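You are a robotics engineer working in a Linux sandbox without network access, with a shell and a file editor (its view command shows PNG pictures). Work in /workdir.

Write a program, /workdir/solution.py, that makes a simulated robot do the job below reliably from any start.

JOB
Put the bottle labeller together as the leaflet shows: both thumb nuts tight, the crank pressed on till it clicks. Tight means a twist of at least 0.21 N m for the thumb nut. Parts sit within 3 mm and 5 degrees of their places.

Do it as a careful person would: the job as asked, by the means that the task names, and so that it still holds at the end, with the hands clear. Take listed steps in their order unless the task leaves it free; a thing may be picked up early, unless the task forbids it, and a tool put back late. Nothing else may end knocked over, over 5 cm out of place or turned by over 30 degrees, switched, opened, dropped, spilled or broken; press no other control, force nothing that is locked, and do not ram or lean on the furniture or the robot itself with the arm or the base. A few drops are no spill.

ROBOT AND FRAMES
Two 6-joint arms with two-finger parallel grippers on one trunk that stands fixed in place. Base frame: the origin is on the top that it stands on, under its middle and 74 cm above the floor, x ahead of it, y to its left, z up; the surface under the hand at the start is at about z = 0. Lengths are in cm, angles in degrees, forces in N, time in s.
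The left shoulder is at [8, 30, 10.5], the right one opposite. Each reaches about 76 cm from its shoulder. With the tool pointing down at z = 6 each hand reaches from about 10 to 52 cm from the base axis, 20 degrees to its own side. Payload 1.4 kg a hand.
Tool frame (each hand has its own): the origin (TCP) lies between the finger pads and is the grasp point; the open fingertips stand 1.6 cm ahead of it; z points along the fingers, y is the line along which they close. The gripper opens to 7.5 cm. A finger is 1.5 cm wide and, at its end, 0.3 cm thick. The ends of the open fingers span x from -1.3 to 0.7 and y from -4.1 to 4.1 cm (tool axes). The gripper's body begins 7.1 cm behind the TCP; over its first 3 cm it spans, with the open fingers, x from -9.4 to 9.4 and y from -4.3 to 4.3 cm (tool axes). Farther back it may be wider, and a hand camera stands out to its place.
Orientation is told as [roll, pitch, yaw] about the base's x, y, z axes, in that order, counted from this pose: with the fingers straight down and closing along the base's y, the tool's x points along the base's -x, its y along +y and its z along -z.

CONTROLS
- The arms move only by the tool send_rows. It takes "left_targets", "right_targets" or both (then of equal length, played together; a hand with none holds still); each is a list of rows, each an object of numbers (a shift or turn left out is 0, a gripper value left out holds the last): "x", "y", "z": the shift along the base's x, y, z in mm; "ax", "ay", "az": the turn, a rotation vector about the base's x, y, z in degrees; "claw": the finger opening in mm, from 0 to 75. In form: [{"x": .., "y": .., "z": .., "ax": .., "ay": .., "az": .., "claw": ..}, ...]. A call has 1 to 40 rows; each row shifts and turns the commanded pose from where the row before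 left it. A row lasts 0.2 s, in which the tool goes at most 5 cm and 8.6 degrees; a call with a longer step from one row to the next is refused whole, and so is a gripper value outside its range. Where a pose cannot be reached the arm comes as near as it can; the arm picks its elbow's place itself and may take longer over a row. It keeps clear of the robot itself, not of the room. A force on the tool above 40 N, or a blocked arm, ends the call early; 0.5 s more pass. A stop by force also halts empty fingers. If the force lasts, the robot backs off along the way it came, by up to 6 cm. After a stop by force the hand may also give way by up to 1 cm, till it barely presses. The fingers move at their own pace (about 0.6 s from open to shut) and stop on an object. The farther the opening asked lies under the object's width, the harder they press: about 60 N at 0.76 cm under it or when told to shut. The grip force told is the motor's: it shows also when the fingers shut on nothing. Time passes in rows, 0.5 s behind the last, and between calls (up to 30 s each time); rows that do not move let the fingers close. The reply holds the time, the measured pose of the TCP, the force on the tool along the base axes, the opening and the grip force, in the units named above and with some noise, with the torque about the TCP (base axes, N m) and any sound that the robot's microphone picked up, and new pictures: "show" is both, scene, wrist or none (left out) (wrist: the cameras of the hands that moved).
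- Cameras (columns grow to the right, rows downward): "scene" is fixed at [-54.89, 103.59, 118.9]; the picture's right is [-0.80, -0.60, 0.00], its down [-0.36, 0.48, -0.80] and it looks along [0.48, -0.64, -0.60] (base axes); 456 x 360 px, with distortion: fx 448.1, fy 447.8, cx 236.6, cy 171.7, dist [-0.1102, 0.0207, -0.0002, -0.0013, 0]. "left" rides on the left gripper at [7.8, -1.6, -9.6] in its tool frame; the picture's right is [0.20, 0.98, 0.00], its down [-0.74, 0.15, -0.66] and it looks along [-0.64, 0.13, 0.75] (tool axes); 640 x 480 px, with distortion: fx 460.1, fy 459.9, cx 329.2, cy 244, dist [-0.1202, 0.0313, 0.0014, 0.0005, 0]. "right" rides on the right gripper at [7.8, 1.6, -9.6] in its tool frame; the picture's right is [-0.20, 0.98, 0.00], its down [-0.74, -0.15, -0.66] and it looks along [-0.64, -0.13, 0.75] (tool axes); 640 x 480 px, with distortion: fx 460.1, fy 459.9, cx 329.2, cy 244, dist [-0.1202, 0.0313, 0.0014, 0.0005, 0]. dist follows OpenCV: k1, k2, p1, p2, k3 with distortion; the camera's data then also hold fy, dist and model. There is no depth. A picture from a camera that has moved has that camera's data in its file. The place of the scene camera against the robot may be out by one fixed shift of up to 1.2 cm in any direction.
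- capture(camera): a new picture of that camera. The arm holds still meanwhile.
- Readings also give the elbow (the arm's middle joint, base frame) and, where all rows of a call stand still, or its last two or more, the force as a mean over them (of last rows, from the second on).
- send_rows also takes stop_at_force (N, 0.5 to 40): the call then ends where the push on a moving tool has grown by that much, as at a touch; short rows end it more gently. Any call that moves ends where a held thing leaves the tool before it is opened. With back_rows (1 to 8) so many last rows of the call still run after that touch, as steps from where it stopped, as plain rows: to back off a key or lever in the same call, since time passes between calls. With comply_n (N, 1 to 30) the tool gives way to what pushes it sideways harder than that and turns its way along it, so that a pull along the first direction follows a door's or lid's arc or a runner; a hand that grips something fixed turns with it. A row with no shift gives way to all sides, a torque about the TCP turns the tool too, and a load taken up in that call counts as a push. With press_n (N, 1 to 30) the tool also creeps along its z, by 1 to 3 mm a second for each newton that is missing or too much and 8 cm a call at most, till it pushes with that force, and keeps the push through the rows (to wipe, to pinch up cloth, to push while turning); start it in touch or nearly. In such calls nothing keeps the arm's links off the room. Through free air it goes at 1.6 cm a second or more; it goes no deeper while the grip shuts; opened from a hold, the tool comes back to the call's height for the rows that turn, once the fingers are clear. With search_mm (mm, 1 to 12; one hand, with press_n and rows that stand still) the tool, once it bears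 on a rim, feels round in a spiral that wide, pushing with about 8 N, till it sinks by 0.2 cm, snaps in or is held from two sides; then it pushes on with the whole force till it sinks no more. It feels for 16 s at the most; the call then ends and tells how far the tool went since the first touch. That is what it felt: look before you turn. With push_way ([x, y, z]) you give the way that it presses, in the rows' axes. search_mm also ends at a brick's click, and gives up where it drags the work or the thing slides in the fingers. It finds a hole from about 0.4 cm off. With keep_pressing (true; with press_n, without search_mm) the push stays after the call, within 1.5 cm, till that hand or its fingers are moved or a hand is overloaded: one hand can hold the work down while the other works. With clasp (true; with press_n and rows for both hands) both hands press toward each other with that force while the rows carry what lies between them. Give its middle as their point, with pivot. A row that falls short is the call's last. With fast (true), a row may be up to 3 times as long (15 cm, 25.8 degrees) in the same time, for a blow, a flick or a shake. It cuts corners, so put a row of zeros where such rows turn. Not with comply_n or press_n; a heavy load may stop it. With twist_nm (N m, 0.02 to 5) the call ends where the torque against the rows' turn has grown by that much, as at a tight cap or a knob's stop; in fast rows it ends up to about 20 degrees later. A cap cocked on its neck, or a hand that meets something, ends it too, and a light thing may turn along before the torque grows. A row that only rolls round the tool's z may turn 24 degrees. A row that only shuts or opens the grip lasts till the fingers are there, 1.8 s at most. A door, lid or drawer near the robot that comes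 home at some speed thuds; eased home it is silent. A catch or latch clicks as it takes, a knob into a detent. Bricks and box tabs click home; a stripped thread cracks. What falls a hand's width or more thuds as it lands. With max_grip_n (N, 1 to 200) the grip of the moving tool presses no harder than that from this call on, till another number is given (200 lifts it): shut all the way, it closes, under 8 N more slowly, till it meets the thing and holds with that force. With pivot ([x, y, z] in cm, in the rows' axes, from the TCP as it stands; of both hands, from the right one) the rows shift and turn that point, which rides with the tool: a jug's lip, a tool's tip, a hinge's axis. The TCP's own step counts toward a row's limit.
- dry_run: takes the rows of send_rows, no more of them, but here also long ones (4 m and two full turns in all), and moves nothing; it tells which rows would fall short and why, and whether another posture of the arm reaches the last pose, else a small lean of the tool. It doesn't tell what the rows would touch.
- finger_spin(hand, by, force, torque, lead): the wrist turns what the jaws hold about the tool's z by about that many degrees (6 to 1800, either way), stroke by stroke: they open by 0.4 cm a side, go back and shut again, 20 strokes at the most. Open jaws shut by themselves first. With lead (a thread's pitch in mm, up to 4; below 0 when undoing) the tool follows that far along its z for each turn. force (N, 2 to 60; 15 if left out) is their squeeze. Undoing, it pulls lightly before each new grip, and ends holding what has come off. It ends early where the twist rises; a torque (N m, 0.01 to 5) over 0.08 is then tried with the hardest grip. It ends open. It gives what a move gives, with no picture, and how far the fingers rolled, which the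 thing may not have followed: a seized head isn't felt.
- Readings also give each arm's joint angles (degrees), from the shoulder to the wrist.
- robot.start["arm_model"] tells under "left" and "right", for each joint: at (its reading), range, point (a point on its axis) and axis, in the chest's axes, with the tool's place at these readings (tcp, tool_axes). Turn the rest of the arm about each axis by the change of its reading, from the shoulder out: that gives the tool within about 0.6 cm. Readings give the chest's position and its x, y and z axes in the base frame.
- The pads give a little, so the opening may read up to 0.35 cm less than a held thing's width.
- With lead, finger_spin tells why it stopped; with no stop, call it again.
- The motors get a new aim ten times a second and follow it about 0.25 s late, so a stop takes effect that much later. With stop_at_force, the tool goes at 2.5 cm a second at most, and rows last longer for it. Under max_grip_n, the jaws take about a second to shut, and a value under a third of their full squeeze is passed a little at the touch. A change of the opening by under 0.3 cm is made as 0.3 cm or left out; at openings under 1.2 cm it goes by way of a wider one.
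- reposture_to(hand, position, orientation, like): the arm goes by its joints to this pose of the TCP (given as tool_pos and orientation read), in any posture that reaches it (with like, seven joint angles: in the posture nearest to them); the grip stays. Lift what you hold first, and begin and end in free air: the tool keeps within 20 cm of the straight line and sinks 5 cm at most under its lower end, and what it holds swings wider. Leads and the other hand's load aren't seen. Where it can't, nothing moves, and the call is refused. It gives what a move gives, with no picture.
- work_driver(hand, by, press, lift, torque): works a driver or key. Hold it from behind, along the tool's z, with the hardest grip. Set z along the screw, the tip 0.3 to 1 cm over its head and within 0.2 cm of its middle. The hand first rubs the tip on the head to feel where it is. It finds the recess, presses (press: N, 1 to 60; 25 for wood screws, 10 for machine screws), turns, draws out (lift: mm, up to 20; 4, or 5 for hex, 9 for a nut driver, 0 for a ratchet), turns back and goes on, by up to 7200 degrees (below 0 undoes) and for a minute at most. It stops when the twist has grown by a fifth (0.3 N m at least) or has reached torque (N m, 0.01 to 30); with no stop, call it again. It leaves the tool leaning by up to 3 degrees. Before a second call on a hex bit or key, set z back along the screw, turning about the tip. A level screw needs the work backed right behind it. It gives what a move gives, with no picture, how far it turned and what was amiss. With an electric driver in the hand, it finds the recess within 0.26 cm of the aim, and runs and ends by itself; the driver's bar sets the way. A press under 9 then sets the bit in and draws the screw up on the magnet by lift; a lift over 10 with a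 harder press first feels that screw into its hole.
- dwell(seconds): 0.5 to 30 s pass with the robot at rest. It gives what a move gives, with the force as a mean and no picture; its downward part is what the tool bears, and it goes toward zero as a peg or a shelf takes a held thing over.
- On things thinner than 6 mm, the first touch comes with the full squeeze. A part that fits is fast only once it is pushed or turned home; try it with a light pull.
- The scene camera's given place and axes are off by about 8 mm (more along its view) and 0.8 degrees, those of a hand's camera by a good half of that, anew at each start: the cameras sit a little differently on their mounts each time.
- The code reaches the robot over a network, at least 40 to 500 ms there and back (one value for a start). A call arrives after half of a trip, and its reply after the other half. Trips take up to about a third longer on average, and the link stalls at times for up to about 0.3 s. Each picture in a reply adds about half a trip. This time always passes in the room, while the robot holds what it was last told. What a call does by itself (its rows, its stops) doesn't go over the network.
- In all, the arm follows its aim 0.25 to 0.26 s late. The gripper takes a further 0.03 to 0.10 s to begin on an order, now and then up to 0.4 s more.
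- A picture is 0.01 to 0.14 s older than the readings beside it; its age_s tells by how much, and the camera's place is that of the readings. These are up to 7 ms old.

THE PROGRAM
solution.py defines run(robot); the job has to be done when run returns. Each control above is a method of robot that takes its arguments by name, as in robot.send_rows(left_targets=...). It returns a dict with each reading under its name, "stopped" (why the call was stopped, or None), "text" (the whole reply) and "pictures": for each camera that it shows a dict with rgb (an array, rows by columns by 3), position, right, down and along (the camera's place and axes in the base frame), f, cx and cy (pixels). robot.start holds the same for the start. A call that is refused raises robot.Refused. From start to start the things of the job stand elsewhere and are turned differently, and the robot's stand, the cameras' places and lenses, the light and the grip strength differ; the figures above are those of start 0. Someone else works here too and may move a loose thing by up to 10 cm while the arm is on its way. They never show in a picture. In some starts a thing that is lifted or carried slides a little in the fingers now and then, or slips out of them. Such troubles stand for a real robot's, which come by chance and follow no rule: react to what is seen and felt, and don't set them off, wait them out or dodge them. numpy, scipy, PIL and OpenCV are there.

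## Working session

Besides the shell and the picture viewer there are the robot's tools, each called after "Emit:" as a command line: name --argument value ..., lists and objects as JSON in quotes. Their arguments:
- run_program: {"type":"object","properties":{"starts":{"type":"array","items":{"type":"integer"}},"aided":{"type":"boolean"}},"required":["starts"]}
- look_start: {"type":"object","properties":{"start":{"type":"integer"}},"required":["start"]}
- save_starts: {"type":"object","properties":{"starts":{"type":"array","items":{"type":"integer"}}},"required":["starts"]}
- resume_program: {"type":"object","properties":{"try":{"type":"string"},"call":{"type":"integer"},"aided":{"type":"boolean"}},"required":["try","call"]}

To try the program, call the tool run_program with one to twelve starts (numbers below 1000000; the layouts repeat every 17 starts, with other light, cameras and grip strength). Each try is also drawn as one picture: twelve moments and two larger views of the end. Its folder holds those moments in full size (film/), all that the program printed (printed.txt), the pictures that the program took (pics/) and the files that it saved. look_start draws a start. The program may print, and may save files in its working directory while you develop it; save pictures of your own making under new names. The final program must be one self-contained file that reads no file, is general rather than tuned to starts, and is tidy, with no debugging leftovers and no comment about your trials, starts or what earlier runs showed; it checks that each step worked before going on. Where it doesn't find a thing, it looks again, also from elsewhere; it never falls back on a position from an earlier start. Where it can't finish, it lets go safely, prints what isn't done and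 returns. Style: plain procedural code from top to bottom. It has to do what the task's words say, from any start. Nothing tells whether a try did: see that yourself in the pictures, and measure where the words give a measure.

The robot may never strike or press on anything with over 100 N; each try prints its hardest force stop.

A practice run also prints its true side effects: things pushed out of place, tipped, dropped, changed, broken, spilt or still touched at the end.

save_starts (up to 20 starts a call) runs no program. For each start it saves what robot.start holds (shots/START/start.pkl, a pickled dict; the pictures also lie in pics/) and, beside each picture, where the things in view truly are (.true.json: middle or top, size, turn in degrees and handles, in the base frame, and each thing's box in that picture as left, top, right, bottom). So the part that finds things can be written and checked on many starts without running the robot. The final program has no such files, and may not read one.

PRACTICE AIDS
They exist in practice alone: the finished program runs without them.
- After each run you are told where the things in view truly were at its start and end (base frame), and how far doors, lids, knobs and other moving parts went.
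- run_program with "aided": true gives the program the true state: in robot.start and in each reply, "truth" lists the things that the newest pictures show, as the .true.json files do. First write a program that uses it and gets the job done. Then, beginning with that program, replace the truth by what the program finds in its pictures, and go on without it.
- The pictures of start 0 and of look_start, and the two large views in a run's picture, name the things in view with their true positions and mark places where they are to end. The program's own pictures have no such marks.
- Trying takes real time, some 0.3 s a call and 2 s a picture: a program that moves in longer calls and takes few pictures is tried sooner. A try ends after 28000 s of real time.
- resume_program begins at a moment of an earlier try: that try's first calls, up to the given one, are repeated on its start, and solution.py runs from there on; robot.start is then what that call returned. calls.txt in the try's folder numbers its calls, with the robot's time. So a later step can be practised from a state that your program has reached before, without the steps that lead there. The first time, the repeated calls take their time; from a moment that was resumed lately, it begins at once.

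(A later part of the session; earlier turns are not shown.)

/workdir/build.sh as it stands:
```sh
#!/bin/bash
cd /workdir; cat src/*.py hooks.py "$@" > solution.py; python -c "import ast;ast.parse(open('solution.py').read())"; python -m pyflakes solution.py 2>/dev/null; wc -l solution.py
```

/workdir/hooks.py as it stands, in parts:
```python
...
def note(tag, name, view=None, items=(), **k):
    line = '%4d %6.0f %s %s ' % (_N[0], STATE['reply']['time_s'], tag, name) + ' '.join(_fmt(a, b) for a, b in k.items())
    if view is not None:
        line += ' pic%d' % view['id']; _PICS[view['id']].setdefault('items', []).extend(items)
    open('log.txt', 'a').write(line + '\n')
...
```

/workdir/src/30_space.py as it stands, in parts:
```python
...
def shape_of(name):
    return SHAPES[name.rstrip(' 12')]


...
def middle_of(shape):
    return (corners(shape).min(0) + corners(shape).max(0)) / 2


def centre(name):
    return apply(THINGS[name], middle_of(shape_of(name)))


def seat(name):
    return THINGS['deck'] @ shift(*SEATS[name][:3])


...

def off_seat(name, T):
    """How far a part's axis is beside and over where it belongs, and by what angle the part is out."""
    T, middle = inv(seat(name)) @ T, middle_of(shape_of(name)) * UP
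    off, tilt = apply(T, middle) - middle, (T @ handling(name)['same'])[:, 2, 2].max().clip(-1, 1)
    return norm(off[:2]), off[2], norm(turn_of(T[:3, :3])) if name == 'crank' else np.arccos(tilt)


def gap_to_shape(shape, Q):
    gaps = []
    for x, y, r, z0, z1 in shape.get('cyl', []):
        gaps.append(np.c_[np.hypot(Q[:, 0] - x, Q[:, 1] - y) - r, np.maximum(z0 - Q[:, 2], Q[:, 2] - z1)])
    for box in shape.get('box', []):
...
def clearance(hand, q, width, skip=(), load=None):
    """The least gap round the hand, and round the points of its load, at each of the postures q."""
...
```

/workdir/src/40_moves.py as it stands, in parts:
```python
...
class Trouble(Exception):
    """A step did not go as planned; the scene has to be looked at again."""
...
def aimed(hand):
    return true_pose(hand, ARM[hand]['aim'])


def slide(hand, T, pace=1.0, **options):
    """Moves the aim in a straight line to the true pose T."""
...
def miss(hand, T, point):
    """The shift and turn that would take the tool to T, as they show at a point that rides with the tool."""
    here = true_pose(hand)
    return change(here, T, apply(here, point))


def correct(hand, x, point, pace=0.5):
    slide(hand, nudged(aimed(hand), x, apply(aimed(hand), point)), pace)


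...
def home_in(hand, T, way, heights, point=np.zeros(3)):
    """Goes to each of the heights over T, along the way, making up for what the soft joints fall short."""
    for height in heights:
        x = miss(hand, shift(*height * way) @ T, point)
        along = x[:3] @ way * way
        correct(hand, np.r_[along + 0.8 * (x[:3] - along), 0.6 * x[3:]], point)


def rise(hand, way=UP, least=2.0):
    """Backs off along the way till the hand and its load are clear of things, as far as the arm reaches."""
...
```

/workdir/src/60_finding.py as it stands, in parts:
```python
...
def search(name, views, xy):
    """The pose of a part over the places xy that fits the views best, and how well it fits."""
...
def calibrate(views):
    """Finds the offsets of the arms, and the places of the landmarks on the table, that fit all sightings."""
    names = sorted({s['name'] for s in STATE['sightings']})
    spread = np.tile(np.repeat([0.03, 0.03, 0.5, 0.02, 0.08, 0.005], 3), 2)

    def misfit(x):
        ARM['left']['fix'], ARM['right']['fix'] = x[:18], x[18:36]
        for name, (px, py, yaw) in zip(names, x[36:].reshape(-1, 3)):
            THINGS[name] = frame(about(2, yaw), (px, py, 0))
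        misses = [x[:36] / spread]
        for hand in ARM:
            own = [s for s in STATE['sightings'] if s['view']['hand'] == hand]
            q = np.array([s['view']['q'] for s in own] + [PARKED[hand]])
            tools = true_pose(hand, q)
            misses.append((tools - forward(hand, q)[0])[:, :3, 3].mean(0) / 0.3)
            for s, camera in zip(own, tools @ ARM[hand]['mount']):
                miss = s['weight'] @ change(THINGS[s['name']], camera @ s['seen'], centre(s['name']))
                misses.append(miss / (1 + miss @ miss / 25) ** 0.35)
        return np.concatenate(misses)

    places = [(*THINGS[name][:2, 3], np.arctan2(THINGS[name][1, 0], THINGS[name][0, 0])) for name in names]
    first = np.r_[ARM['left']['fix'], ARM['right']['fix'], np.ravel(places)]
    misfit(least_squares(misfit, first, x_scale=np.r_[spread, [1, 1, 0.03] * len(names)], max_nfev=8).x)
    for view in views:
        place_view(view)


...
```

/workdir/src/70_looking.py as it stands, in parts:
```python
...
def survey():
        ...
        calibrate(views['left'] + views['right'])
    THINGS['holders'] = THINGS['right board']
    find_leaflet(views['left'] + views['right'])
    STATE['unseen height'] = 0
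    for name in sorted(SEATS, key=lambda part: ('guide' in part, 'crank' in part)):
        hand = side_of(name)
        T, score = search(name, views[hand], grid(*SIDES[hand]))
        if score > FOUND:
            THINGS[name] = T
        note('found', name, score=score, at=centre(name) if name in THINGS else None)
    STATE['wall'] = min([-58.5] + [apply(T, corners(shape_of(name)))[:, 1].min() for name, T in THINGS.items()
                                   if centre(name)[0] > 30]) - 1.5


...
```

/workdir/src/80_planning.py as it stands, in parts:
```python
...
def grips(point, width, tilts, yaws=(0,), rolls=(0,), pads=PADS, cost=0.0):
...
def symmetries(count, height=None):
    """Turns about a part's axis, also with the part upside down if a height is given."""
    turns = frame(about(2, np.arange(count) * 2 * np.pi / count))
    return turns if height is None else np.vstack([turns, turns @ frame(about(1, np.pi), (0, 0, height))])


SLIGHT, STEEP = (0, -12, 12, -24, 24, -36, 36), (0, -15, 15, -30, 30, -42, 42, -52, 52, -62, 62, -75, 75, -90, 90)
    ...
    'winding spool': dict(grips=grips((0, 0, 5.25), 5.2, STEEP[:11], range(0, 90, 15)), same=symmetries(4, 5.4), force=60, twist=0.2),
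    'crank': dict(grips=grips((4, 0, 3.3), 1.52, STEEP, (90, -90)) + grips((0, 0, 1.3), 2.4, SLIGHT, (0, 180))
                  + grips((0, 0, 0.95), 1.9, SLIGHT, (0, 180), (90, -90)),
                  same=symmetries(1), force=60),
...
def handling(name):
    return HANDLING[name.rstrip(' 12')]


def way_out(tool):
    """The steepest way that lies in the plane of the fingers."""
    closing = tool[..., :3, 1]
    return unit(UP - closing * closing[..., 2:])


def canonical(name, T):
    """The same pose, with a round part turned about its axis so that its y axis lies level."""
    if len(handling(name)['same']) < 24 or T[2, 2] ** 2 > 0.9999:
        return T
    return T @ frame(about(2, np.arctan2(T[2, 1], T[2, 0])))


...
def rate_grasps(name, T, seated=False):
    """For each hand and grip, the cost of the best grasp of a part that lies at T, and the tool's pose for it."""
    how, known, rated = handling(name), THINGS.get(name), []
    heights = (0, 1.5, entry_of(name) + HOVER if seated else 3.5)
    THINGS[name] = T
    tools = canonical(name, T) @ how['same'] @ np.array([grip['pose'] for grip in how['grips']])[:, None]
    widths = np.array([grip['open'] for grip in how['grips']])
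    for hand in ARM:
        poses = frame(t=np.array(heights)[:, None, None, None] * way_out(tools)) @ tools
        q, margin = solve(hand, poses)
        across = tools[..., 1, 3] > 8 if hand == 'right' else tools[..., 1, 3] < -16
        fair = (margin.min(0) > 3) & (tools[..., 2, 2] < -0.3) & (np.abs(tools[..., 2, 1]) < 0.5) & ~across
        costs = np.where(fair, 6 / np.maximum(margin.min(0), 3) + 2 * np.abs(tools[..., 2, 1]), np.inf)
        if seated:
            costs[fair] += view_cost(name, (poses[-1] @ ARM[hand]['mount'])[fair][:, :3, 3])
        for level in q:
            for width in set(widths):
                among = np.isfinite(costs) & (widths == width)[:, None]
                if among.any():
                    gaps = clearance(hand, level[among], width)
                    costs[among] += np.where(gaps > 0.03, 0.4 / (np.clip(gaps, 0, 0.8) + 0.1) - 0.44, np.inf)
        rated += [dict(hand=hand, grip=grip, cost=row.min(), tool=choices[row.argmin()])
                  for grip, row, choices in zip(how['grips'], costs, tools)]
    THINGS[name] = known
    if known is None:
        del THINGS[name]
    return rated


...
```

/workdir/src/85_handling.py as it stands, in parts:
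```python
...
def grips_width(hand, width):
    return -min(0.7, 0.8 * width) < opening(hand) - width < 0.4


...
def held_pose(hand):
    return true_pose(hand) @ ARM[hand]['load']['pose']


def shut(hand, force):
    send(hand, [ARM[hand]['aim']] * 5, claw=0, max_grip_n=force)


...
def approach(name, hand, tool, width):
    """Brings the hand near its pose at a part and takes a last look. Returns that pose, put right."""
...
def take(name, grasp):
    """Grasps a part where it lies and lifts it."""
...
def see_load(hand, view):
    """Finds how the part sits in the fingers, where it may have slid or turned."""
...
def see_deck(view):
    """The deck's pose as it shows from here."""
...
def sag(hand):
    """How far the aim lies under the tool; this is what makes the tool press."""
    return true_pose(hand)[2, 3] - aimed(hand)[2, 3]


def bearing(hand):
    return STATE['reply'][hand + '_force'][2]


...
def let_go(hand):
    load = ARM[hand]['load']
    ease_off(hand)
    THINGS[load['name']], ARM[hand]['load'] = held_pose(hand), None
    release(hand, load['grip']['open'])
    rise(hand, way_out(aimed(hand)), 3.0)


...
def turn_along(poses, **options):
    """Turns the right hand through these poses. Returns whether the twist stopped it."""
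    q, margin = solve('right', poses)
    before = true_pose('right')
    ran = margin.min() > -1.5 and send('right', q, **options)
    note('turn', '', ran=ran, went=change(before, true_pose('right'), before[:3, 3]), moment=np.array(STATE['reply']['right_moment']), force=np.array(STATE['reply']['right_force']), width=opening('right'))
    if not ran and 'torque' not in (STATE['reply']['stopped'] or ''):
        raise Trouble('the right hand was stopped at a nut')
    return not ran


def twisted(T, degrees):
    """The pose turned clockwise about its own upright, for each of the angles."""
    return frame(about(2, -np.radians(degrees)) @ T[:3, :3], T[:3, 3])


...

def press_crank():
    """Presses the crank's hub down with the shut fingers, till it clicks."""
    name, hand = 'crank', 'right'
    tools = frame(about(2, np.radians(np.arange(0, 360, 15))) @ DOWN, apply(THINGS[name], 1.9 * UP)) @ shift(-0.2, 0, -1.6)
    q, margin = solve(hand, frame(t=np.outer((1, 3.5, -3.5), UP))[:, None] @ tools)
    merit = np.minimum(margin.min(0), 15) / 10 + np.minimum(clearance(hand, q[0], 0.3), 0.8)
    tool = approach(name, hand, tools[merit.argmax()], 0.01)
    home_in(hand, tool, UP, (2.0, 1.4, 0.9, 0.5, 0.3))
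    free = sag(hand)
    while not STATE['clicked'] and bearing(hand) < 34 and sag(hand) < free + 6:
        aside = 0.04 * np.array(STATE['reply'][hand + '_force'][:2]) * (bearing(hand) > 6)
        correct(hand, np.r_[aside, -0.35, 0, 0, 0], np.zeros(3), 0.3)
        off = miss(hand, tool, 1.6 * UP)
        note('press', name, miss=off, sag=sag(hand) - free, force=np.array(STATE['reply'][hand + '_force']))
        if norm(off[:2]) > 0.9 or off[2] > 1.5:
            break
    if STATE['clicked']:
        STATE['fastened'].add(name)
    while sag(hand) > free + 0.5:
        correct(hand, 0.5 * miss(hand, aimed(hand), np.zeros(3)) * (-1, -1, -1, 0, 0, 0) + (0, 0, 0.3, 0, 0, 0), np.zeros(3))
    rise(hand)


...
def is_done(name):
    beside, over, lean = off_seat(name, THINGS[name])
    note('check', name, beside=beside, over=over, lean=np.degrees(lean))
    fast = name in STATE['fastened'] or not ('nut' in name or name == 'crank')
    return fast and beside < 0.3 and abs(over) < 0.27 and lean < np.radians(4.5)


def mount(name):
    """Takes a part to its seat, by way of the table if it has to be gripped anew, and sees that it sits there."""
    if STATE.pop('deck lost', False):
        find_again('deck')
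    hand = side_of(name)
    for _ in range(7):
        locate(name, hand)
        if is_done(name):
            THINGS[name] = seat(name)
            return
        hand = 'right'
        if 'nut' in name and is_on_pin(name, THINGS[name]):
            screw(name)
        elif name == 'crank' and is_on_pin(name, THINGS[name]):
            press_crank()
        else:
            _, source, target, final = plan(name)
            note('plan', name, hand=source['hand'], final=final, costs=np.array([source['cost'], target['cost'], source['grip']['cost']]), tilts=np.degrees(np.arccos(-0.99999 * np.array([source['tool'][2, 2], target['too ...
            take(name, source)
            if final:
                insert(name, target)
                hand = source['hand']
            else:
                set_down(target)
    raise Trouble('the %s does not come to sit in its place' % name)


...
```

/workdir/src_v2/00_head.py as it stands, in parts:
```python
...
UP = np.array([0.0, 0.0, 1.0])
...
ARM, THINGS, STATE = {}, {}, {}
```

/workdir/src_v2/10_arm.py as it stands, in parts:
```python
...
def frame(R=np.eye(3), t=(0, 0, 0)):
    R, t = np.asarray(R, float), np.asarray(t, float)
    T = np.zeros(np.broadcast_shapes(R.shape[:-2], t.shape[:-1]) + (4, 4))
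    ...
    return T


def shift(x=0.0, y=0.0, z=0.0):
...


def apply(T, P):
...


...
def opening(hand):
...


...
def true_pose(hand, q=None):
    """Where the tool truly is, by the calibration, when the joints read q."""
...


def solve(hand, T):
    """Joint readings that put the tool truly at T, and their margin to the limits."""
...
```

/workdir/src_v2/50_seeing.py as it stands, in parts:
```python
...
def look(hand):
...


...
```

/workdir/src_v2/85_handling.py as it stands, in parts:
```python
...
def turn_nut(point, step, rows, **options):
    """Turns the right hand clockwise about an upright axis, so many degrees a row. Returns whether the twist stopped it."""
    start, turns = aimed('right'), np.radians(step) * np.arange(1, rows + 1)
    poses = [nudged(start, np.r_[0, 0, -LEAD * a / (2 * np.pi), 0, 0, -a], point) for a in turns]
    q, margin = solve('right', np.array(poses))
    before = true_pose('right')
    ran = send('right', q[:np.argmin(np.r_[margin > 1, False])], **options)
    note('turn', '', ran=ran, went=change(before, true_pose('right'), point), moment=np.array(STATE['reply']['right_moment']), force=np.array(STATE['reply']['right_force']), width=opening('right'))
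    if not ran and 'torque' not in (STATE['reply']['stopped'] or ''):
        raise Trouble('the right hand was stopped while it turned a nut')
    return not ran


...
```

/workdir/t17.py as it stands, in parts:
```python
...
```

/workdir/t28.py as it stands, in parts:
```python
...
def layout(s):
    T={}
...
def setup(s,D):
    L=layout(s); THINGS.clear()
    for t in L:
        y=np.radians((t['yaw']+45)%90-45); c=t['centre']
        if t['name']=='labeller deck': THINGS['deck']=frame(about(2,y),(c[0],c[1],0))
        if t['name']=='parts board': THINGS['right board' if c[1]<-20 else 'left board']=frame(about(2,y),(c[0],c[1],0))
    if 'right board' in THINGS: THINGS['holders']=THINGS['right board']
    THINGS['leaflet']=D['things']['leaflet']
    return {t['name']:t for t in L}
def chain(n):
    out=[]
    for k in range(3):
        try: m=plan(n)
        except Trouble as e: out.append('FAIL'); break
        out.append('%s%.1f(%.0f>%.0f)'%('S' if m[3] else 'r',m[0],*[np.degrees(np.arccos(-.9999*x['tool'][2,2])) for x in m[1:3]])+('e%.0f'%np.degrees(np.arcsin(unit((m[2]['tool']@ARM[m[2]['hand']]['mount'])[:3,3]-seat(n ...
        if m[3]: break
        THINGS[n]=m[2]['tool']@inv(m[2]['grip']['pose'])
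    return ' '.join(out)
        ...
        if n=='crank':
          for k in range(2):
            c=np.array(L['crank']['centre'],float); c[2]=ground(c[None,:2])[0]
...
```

```bash
cd /workdir && cat > ed.py <<'EOF'
import re
def sub(f,a,b):
    f=F(f); s=open(f).read(); assert s.count(a)>=1,(f,a); open(f,'w').write(s.replace(a,b,1))
def F(f):
    import glob; return glob.glob('/workdir/src/%s*.py'%f)[0]
def func(f,name,new):
    f=F(f); s=open(f).read(); m=re.search(r'^def %s\(.*?(?=\n\n\n|\n?\Z)'%name,s,re.S|re.M); assert m,(f,name)
    rest=s[m.end():]
    open(f,'w').write(s[:m.start()]+new.strip('\n')+(rest if new.strip() else rest.lstrip('\n')))
EOF
python - <<'EOF'
from ed import *
func('30','off_seat','''
def off_seat(name, T):
    """How far a part's axis is beside and over where it belongs, and how far it leans."""
    T, middle = inv(seat(name)) @ T, middle_of(shape_of(name)) * UP
    off, level = apply(T, middle) - middle, (T @ handling(name)['same'])[:, 2, 2].max()
    return norm(off[:2]), off[2], np.arccos(np.clip(level, -1, 1))


def yaw_of(T):
    return np.arctan2(T[..., 1, 0], T[..., 0, 0])
''')
sub('60',"np.arctan2(THINGS[name][1, 0], THINGS[name][0, 0])","yaw_of(THINGS[name])")
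sub('80',"""grips((4, 0, 3.3), 1.52, STEEP, (90, -90)) + grips((0, 0, 1.3), 2.4, SLIGHT, (0, 180))
""","""grips((0, 0, 1.3), 2.4, (0,), (0, 180)) + grips((4, 0, 3.3), 1.52, STEEP, (90, -90))
""")
sub('80',"""    THINGS[name] = T
    tools = canonical(name, T) @ how['same'] @ np.array([grip['pose'] for grip in how['grips']])[:, None]
""","""    swivels = seated and name == 'crank'
    THINGS[name], same = T, symmetries(24) if swivels else how['same']
    tools = canonical(name, T) @ same @ np.array([grip['pose'] for grip in how['grips']])[:, None]
""")
sub('80',"""        if seated:
""","""        costs += 0.5 * swivels * np.abs(yaw_of(same))
        if seated:
""")
sub('80',"gaps = clearance(hand, level[among], width)","gaps = clearance(hand, level[among], width, [name] * swivels)")
func('85','take','''
def grip_part(name, grasp):
    """Closes the fingers on a part where it is."""
    hand, grip = grasp['hand'], grasp['grip']
    tool = approach(name, hand, grasp['tool'], grip['open'])
    home_in(hand, tool, way_out(tool), (2.1, 1.6, 1.0, 0.4, 0.1, 0))
    shut(hand, handling(name)['force'])
    off = (inv(true_pose(hand)) @ tool)[:3, 3] * (1, 0, 1)
    note('closed', name, width=opening(hand), off=off, force=STATE['reply'][hand + '_finger_force'])
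    if not grips_width(hand, grip['width']):
        raise Trouble('the fingers missed the %s' % name)
    ARM[hand]['load'] = dict(name=name, grip=grip, pose=shift(*off) @ inv(grip['pose']))
    STATE['last seen'][name] = centre(name)
    del THINGS[name]
''')
sub('85',"            take(name, source)\n","            grip_part(name, source)\n            rise(source['hand'])\n")
func('85','press_crank','''
def crank_angle(T, deck):
    return np.degrees(yaw_of(inv(deck) @ T))


def fasten_crank():
    """Takes the crank on its shaft by the hub, turns it to where the leaflet has it and presses it till it clicks."""
    name, hand = 'crank', 'right'
    angle, options = crank_angle(THINGS[name], THINGS['deck']), []
    for grip in handling(name)['grips'][:2]:
        for share in (1, 0.5):
            tools = twisted(THINGS[name] @ grip['pose'], np.linspace(0, share * angle, 12))
            q, margin = solve(hand, frame(t=np.outer((0, 3.5), UP))[:, None] @ tools)
            room = min(margin.min() / 4, clearance(hand, q[0], grip['open'], [name, 'deck', 'winding spool']).min(), 1.5)
            options.append((room + 2 * share * (room > 0.3), share, dict(hand=hand, grip=grip, tool=tools[0])))
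    _, share, grasp = max(options, key=lambda option: option[0])
    note('crank', name, angle=angle, options=np.array([o[0] for o in options]))
    grip_part(name, grasp)
    angle *= share
    for _ in range(3):
        if abs(angle) > 1 and turn_along(twisted(aimed(hand), np.linspace(0, angle, int(abs(angle) / 5) + 2)[1:]), twist_nm=0.4):
            break
        view = look(hand)
        see_load(hand, view)
        angle = crank_angle(held_pose(hand), see_deck(view)) * (share == 1)
    if share == 1:
        press(hand)
    if STATE['clicked']:
        STATE['fastened'].add(name)
    let_go(hand)


def press(hand):
    """Pushes the held part straight down, harder and harder, till something clicks."""
    free, start = sag(hand), true_pose(hand)
    while not STATE['clicked'] and bearing(hand) < 34 and sag(hand) < free + 6:
        aside = 0.04 * np.array(STATE['reply'][hand + '_force'][:2])
        correct(hand, np.r_[aside, -0.35, 0, 0, 0], np.zeros(3), 0.3)
        off = miss(hand, start, np.zeros(3))
        note('press', '', miss=off, sag=sag(hand) - free, force=np.array(STATE['reply'][hand + '_force']))
        if norm(off[:2]) > 1.2 or off[2] > 2:
            break
    slide(hand, shift(z=-free) @ true_pose(hand), 0.4)
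''')
sub('85',"            press_crank()\n","            fasten_crank()\n")
sub('85',"""    fast = name in STATE['fastened'] or not ('nut' in name or name == 'crank')
    return fast and""","""    fast = name in STATE['fastened'] or not ('nut' in name or name == 'crank')
    if name == 'crank' and abs(crank_angle(THINGS[name], THINGS['deck'])) > 4:
        return False
    return fast and""")
sub('85',"the right hand was stopped at a nut","the right hand was stopped while it turned")
s=open('t28.py').read().replace("    L=layout(s); THINGS.clear()","    L=layout(s); THINGS.clear(); THINGS['deck']=shift(34.5,-20 if s==13 else -15)").replace("for k in range(2):","for k in range(3):")
s=s.replace("if m[3] else ''))","+' y%.0f'%np.degrees(yaw_of(m[2]['tool']@inv(m[2]['grip']['pose'])))*(n=='crank') if m[3] else ''))")
open('t28.py','w').write(s)
EOF
./build.sh; export OMP_NUM_THREADS=1 OPENBLAS_NUM_THREADS=1; time (python t28.py 0 > /tmp/a.txt 2>&1 & python t28.py 1 > /tmp/b.txt 2>&1; wait); cat /tmp/a.txt /tmp/b.txt
```

```text
1902 solution.py
0 | [ 34. -15.] | 240 deg m10 | 246 deg m12 | peel S1.0(24>24)e43 | flat r19.9(15>15) S7.3(38>52)e77 | crank FAIL | crank S8.0(38>52)e68 y-0 | crank FAIL
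2 | [ 34. -15.] | 240 deg m10 | 246 deg m12 | peel S0.9(24>24)e43 | flat r20.1(1>1) S7.5(38>52)e77 | crank r13.2(18>18) S5.5(38>52)e75 y180 | crank S5.4(38>52)e75 y180 | crank S2.8(38>52)e68 y-0
4 | [ 34. -15.] | 240 deg m10 | 246 deg m12 | peel S0.9(24>24)e43 | flat S7.4(38>52)e77 | crank S5.4(38>52)e75 y180 | crank S4.0(38>52)e68 y-0 | crank r11.1(6>6) S4.4(48>42)e70 y90
6 | [ 34. -15.] | 240 deg m10 | 246 deg m12 | peel S0.9(24>24)e43 | flat S7.6(38>52)e77 | crank S2.8(38>52)e68 y-0 | crank S5.4(38>52)e75 y180 | crank S5.4(38>52)e75 y180
8 | [ 34. -15.] | 240 deg m10 | 246 deg m12 | peel S0.9(24>24)e43 | flat S7.9(38>52)e77 | crank r11.4(6>6) S5.0(29>62)e6 y90 | crank S6.5(38>52)e74 y180 | crank r10.9(6>6) S4.4(48>42)e70 y90
10 | [ 34. -15.] | 240 deg m10 | 246 deg m12 | peel S0.9(24>24)e43 | flat r19.7(38>38) S7.5(38>52)e77 | crank r11.9(30>30) S4.4(48>42)e70 y90 | crank r10.9(6>6) S4.2(38>52)e15 y60 | crank r11.4(6>6) S5.0(29>62)e6 y90
12 | [ 34. -15.] | 240 deg m10 | 246 deg m12 | peel S0.9(24>24)e43 | flat S7.9(38>52)e77 | crank r9.3(6>6) S2.9(38>52)e68 y-0 | crank r9.2(6>6) S2.8(38>52)e68 y-0 | crank r12.5(6>6) S4.4(48>42)e70 y90
14 | [ 34. -15.] | 240 deg m10 | 246 deg m12 | peel S0.9(24>24)e43 | flat r20.0(15>15) S7.5(38>52)e77 | crank S4.2(29>62)e5 y-15 | crank S2.8(38>52)e68 y-0 | crank r11.5(6>6) S5.1(29>62)e6 y90
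16 | [ 34. -15.] | 240 deg m10 | 246 deg m12 | peel S1.2(24>24)e43 | flat r19.8(15>15) S7.3(38>52)e77 | crank r9.4(6>6) S2.8(38>52)e68 y-0 | crank r11.1(6>6) S4.4(48>42)e70 y90 | crank S4.0(29>62)e63 y0
1 | [ 34. -15.] | 240 deg m10 | 246 deg m12 | peel S0.9(24>24)e43 | flat S7.3(38>52)e77 | crank S2.8(48>42)e71 y0 | crank S2.8(48>42)e71 y0 | crank r12.5(6>6) S4.4(48>42)e70 y90
3 | [ 34. -15.] | 240 deg m10 | 246 deg m12 | peel S0.9(24>24)e43 | flat S7.9(38>52)e77 | crank r10.1(6>6) S2.9(38>52)e68 y-0 | crank r9.3(6>6) S2.9(38>52)e68 y-0 | crank S5.2(48>42)e79 y180
5 | [ 34. -20.] | 240 deg m12 | 252 deg m13 | peel FAIL | flat S8.6(38>52)e77 | crank S4.8(38>52)e14 y60 | crank r9.7(6>6) S3.0(38>52)e68 y-15 | crank r13.3(30>30) S5.7(29>62)e5 y60
7 | [ 34. -15.] | 240 deg m10 | 246 deg m12 | peel S0.9(24>24)e43 | flat S7.6(38>52)e77 | crank r12.4(6>6) S4.3(38>52)e15 y-15 | crank r10.7(6>6) S4.3(38>52)e15 y60 | crank r10.9(6>6) S4.4(48>42)e70 y90
9 | [ 34. -15.] | 240 deg m10 | 246 deg m12 | peel S0.9(24>24)e43 | flat r20.0(1>1) S7.4(38>52)e77 | crank r14.3(6>6) S4.4(48>42)e70 y90 | crank FAIL | crank r13.1(16>16) S2.9(38>52)e68 y-0
11 | [ 34. -20.] | 240 deg m12 | 252 deg m13 | peel S2.6(36>36)e34 | flat r20.6(28>28) S8.3(38>52)e77 | crank r9.8(6>6) S3.1(38>52)e68 y-15 | crank S4.1(38>52)e68 y-15 | crank FAIL
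13 | [ 34. -20.] | 240 deg m12 | 252 deg m13 | peel FAIL | flat r20.6(15>15) S8.0(38>52)e77 | crank FAIL | crank r12.4(18>18) S4.5(38>52)e14 y60 | crank S2.8(38>52)e68 y-15
15 | [ 34. -15.] | 240 deg m10 | 246 deg m12 | peel S0.9(24>24)e43 | flat S7.7(38>52)e77 | crank FAIL | crank S5.5(38>52)e75 y180 | crank S2.9(38>52)e68 y-0
real	0m29.132s
user	0m52.471s
sys	0m1.696s
```

```bash
cd /workdir && ls && wc -l src/*.py
```

```text
ba.pkl
build.sh
dev.py
ed.py
explore2.py
explore_head.py
fake.py
hooks.py
kin.py
layouts.py
lg.sh
mont.py
pics
plan_views.py
resume.py
runs
sba.py
sh.py
shots
show_truth.py
solution.py
src
src_v1
src_v2
start0
t1.py
t10.py
t11.py
t12.py
t13.py
t14.py
t15.py
t16.py
t17.py
t18.py
t19.py
t2.py
t20.py
t21.py
t21b.py
t22.py
t23.py
t24.py
t25.py
t26.py
t27.py
t28.py
t29.py
t3.py
t4.py
t5.py
t6.py
t7.py
t8.py
t9.py
views.txt
vis0.py
vis1.py
   19 src/00_head.py
  145 src/10_arm.py
   70 src/20_shapes.py
  121 src/30_space.py
  158 src/40_moves.py
  233 src/50_seeing.py
  250 src/60_finding.py
  231 src/70_looking.py
  169 src/80_planning.py
  448 src/85_handling.py
 1844 total
```

```bash
cd /workdir && cat src/00_head.py src/10_arm.py src/20_shapes.py
```

```text
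"""Puts the bottle labeller together, in the order of its leaflet.

Lengths are in cm and angles in radians. Things are found by fitting the edges of their shapes to the
pictures of the hand cameras; the same pictures calibrate the arms against the deck and the boards.
"""
import cv2
import numpy as np
from numpy.linalg import inv, norm
from scipy.optimize import least_squares
from scipy.spatial import ConvexHull
from scipy.spatial.transform import Rotation

DOWN = np.diag([-1.0, 1.0, -1.0])
UP = np.array([0.0, 0.0, 1.0])
MIDDLE = np.array([32.0, 0.0, 0.0])
JOINT_LOW = np.array([-140, -80, 32, -88, -84, -118])
JOINT_HIGH = np.array([140, 112, 165, 88, 84, 118])
PARKED = {'right': np.radians([-22, -18, 88, 78, 0, 0]), 'left': np.radians([35, -18, 88, 78, 0, 0])}
ARM, THINGS, STATE = {}, {}, {}
# ---------------------------------------------------------------- arms

def turn(v):
    return cv2.Rodrigues(np.asarray(v, float))[0]


def turn_of(R):
    return Rotation.from_matrix(R).as_rotvec()


def about(axis, a):
    """Rotations about a coordinate axis, for one angle or an array of angles."""
    a = np.asarray(a, float)
    R = np.zeros(a.shape + (3, 3))
    i, j = (axis + 1) % 3, (axis + 2) % 3
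    R[..., axis, axis] = 1
    R[..., i, i] = R[..., j, j] = np.cos(a)
    R[..., j, i] = np.sin(a)
    R[..., i, j] = -np.sin(a)
    return R


def frame(R=np.eye(3), t=(0, 0, 0)):
    R, t = np.asarray(R, float), np.asarray(t, float)
    T = np.zeros(np.broadcast_shapes(R.shape[:-2], t.shape[:-1]) + (4, 4))
    T[..., :3, :3], T[..., :3, 3], T[..., 3, 3] = R, t, 1
    return T


def shift(x=0.0, y=0.0, z=0.0):
    return frame(t=(x, y, z))


def apply(T, P):
    return P @ np.swapaxes(T[..., :3, :3], -1, -2) + (T[:3, 3] if T.ndim == 2 else T[..., None, :3, 3])


def nudged(T, x, pivot):
    """The frame T shifted by x[:3] and turned by x[3:] about the pivot."""
    R = turn(x[3:])
    return frame(R, pivot + x[:3] - R @ pivot) @ T


def unit(v):
    return v / (norm(v, axis=-1, keepdims=True) + 1e-12)


def set_up_arm(hand, start):
    model = start['arm_model'][hand]
    at = np.radians(model['at'])
    point = np.array(model['point']) + start['chest position']
    tcp = np.array(model['tcp']) + start['chest position']
    axes = np.array(model['tool_axes'])
    upper, fore = point[3] - point[1], point[4] - point[3]
    wrist = point[6] + axes[2] * ((point[5] - point[6]) @ axes[2])
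    ARM[hand] = dict(
        base=np.r_[point[0, :2], point[1, 2]], out=norm((point[1] - point[0])[:2]),
        upper=norm(upper), fore=norm(fore), drop=norm(wrist - point[4]),
        tool=axes @ (tcp - wrist), bend=at[1] + at[3] - np.arccos(fore[2] / norm(fore)),
        fix=np.zeros(18), load=None)
    told = inv(read_pose(hand)) @ camera_pose(start['pictures'][hand])
    ARM[hand].update(aim=joints(hand), told=told, mount=told)


def forward(hand, q):
    """The tool's frame, and points and axes of the joints, for joint angles as they are read."""
    a = ARM[hand]
    q = np.asarray(q, float)
    spin = about(2, q[..., 0])
    out, side, up = spin[..., 0], spin[..., 1], spin[..., 2]

    def link(length, angle):
        return length * (np.sin(angle)[..., None] * out + np.cos(angle)[..., None] * up)

    shoulder = a['base'] + a['out'] * out
    elbow = shoulder + link(a['upper'], q[..., 1])
    knuckle = elbow + link(a['fore'], q[..., 1] + q[..., 2] - a['bend'])
    pitch = q[..., 1] + q[..., 2] + q[..., 3]
    wrist = knuckle + link(a['drop'], pitch)
    R4 = spin @ about(1, pitch)
    R = R4 @ about(0, q[..., 4]) @ about(2, q[..., 5])
    points = np.stack([a['base'] + 0 * out, shoulder, elbow, knuckle, wrist, wrist], -2)
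    axes = np.stack([up, side, side, side, R4[..., 0], R[..., 2]], -2)
    return frame(R, wrist + R @ a['tool']), points, axes


def inverse(hand, T):
    """Joint angles for a tool frame (or an array of them), and their margin to the limits in degrees."""
    a = ARM[hand]
    R = T[..., :3, :3]
    w = T[..., :3, 3] - R @ a['tool'] - a['base']
    q1 = np.arctan2(w[..., 1], w[..., 0])
    L = about(2, -q1) @ R
    q5 = -np.arcsin(np.clip(L[..., 1, 2], -1, 1))
    q6 = np.arctan2(L[..., 1, 0], L[..., 1, 1])
    pitch = np.arctan2(L[..., 0, 2], L[..., 2, 2]) % (2 * np.pi)
    r = np.hypot(w[..., 0], w[..., 1]) - a['out'] - a['drop'] * np.sin(pitch)
    z = w[..., 2] - a['drop'] * np.cos(pitch)
    c = (r * r + z * z - a['upper'] ** 2 - a['fore'] ** 2) / (2 * a['upper'] * a['fore'])
    e = np.arccos(np.clip(c, -1, 1))
    q2 = np.arctan2(r, z) - np.arctan2(a['fore'] * np.sin(e), a['upper'] + a['fore'] * np.cos(e))
    q = np.stack([q1, q2, e + a['bend'], pitch - q2 - e - a['bend'], q5, q6], -1)
    margin = np.minimum(np.degrees(q) - JOINT_LOW, JOINT_HIGH - np.degrees(q)).min(-1)
    return q, np.where(np.abs(c) < 1, margin, -99.0)


def camera_pose(picture):
    axes = np.array([picture['right'], picture['down'], picture['along']]).T
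    return frame(Rotation.from_matrix(axes).as_matrix(), picture['position'])


def read_pose(hand):
    reply = STATE['reply']
    R = Rotation.from_euler('xyz', reply[hand + '_orientation'], degrees=True).as_matrix()
    return frame(R @ DOWN, reply[hand + '_tool_pos'])


def joints(hand):
    return inverse(hand, read_pose(hand))[0]


def opening(hand):
    return STATE['reply'][hand + '_gripper_width']


def base_fix(hand):
    return nudged(np.eye(4), ARM[hand]['fix'][6:12], MIDDLE)


def tool_fix(hand):
    return nudged(np.eye(4), ARM[hand]['fix'][12:], np.zeros(3))


def true_pose(hand, q=None):
    """Where the tool truly is, by the calibration, when the joints read q."""
    q = joints(hand) if q is None else q
    return base_fix(hand) @ forward(hand, q + ARM[hand]['fix'][:6])[0] @ tool_fix(hand)


def solve(hand, T):
    """Joint readings that put the tool truly at T, and their margin to the limits."""
    q, margin = inverse(hand, inv(base_fix(hand)) @ T @ inv(tool_fix(hand)))
    q = q - ARM[hand]['fix'][:6]
    room = np.minimum(np.degrees(q) - JOINT_LOW, JOINT_HIGH - np.degrees(q)).min(-1)
    return q, np.where(margin > -99, room, -99.0)


# ---------------------------------------------------------------- shapes
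# A shape is made of upright cylinders (x, y, r, z0, z1) and boxes (x0, x1, y0, y1, z0, z1).
# Rings (x, y, r, z) and slots (x0, x1, y0, y1, z) are the rims of its holes.
# Its colour is two tints and their tolerance, and the range of its brightness, all against the table's white.
# Its ups are those of its own directions that may point upward where it lies.

def bore(r, height, y=0.0):
    return [(0, y, r, 0), (0, y, r, height)]


def leaning(*angles):
    return [(np.sin(a), 0, np.cos(a)) for a in np.radians(angles)]


BLACK, WHITE = (0.0, -0.04, 0.19, -9, -0.55), (0.01, 0.02, 0.13, -0.8, 9)
BOARD = (-12.8, 12.8, -12.8, 12.8, 0, 0.8)
SHAPES = {
    'deck': dict(
        box=[(-7.97, 7.97, -12.55, 12.55, 0.08, 1.6), (-0.63, 4.71, -11.88, -10.16, 1.6, 2.98),
             (3.08, 4.02, -4.99, -4.05, 1.6, 6.93)],
        cyl=[(-4.97, y, 0.39, 1.6, 7.87) for y in (0.39, -3.21, -10.42)]
        + [(-4.97, -6.82, 0.69, 1.6, 6.82), (-4.97, -6.82, 0.38, 6.82, 8.89), (1.83, 7.18, 0.58, 1.6, 7.85),
           (1.83, 7.18, 0.38, 7.85, 9.5), (3.55, -4.52, 0.45, 6.93, 8.12)],
        slot=[(0, 4.08, -11.32, -10.72, 2.98)], step=0.3),
    'left board': dict(box=[BOARD], step=0.4),
    'right board': dict(box=[BOARD], step=0.4),
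    'holders': dict(
        box=[(-10.9, -7.1, y - 0.4, y + 0.4, 0.8, 1.6) for y in (-1.6, 5.4)]
        + [(x - 0.3, x + 0.3, y - 0.4, y + 0.4, 1.6, 2.2) for x in (-10.6, -7.4) for y in (-1.6, 5.4)]
        + [(x - 0.3, x + 0.3, -11, -7, 0.8, 1.8) for x in (6.9, 8.1)] + [(9.5, 10.5, -0.8, 0.2, 0.8, 2.0)],
        cyl=[(x, y, 0.33, 0.8, 2.2) for x, y in ((-1, -5.8), (-1.5, 2.3), (-1, 9.2), (5.8, -0.4))]),
    'leaflet': dict(box=[(0, 32.4, -21, 21, -0.4, 0)], step=0.6),
    'reel plate': dict(cyl=[(0, 0, 5, 0, 0.4), (0, 0, 1.85, 0.4, 2.2)], ring=bore(0.63, 2.2),
                       colour=(-0.47, -0.88, 0.25, -9, 9), ups=leaning(0, 12, 155, 180)),
    'label reel': dict(cyl=[(0, 0, 2.9, 0, 4.5)], ring=bore(1.9, 4.5) + bore(2.13, 4.5),
                       colour=(0.06, 0.2, 0.14, -1, 9), ups=leaning(0, 14, 90)),
    'reel cover': dict(cyl=[(0, 0, 1.85, 0, 0.6), (0, 0, 4, 0.6, 0.9), (0, 0, 1.29, 0.9, 2.2)], ring=bore(0.63, 2.2),
                       colour=BLACK, ups=leaning(0, 14, 155, 180)),
    'thumb nut': dict(cyl=[(0, 0, 0.8, 0, 0.58), (0, 0, 1.48, 0.58, 1.4)], ring=bore(0.41, 1.4),
                      colour=(0.31, 1.3, 0.25, -9, 9), ups=leaning(0, 22, 45, 90, 160, 180)),
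    'guide roller': dict(cyl=[(0, 0, 1.1, 0.04, 4.96)], ring=bore(0.48, 5), colour=WHITE,
                         ups=leaning(0, 90, 65, 45, 20)),
    'press roller': dict(cyl=[(0, 0, 1.6, 0.04, 4.96)], ring=bore(0.48, 5),
                         colour=(1.0, 1.25, 0.22, -9, 9), ups=leaning(0, 90, 65, 45, 20)),
    'bridge bar': dict(box=[(-1.3, 1.3, -6.8, 6.8, 0, 0.8)],
                       ring=[r for y in (-5.4, -1.8, 1.8, 5.4) for r in bore(0.46, 0.8, y)],
                       colour=(1.5, 0.88, 0.25, -9, 9), ups=[(0, 0, 1), (0, 0.15, 1), (0, 0.4, 1), (1, 0, 0)]),
    'peel plate': dict(box=[(-2, 2, -0.25, 0.25, 0, 5.6)], ups=[(0, 0, 1), (0, 1, 0)]),
    'winding spool': dict(cyl=[(0, 0, 2.6, 0, 0.3), (0, 0, 1.75, 0.3, 5.1), (0, 0, 2.6, 5.1, 5.4)],
                          slot=[(-0.54, 0.54, -0.54, 0.54, z) for z in (0, 5.4)],
                          colour=(-0.68, 0.15, 0.2, -9, 9), ups=leaning(0, 14, 90)),
    'crank': dict(cyl=[(0, 0, 1.2, 0, 1.9), (4, 0, 0.76, 1.8, 4.45)], box=[(0, 4.76, -0.64, 0.64, 1.2, 1.8)],
                  ring=[(0, 0, 0.48, 0)], colour=BLACK,
                  ups=[(0.1, 1, 0), (0.1, -1, 0), (-0.35, 0, 1), (0.6, 0, -1)]),
}
HELD_ON_BOARD = {'bridge bar': shift(-9, 2, 1.6), 'peel plate': frame(about(2, np.pi / 2), (7.5, -9, 0.8))}

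# The parts in the leaflet's order: x, y and z of the seat on the deck, and the height at which the part enters.
SEATS = {
    'reel plate': (1.83, 7.18, 1.6, 9.5), 'label reel': (1.83, 7.18, 2.0, 9.5), 'reel cover': (1.83, 7.18, 5.9, 9.5),
    'thumb nut 1': (1.83, 7.18, 8.1, 9.5), 'guide roller 1': (-4.97, 0.39, 1.6, 7.9),
    'guide roller 2': (-4.97, -3.21, 1.6, 7.9), 'press roller': (-4.97, -10.42, 1.6, 7.9),
    'bridge bar': (-4.97, -5.015, 6.8, 8.9), 'thumb nut 2': (-4.97, -6.82, 7.6, 8.9),
    'peel plate': (2.04, -11.02, 1.6, 3.0), 'winding spool': (3.55, -4.52, 1.6, 8.15), 'crank': (3.55, -4.52, 7.0, 8.15)}
HOVER = 1.6
LEAD = 0.125
TIGHT = 0.31
FOUND = 0.33
```

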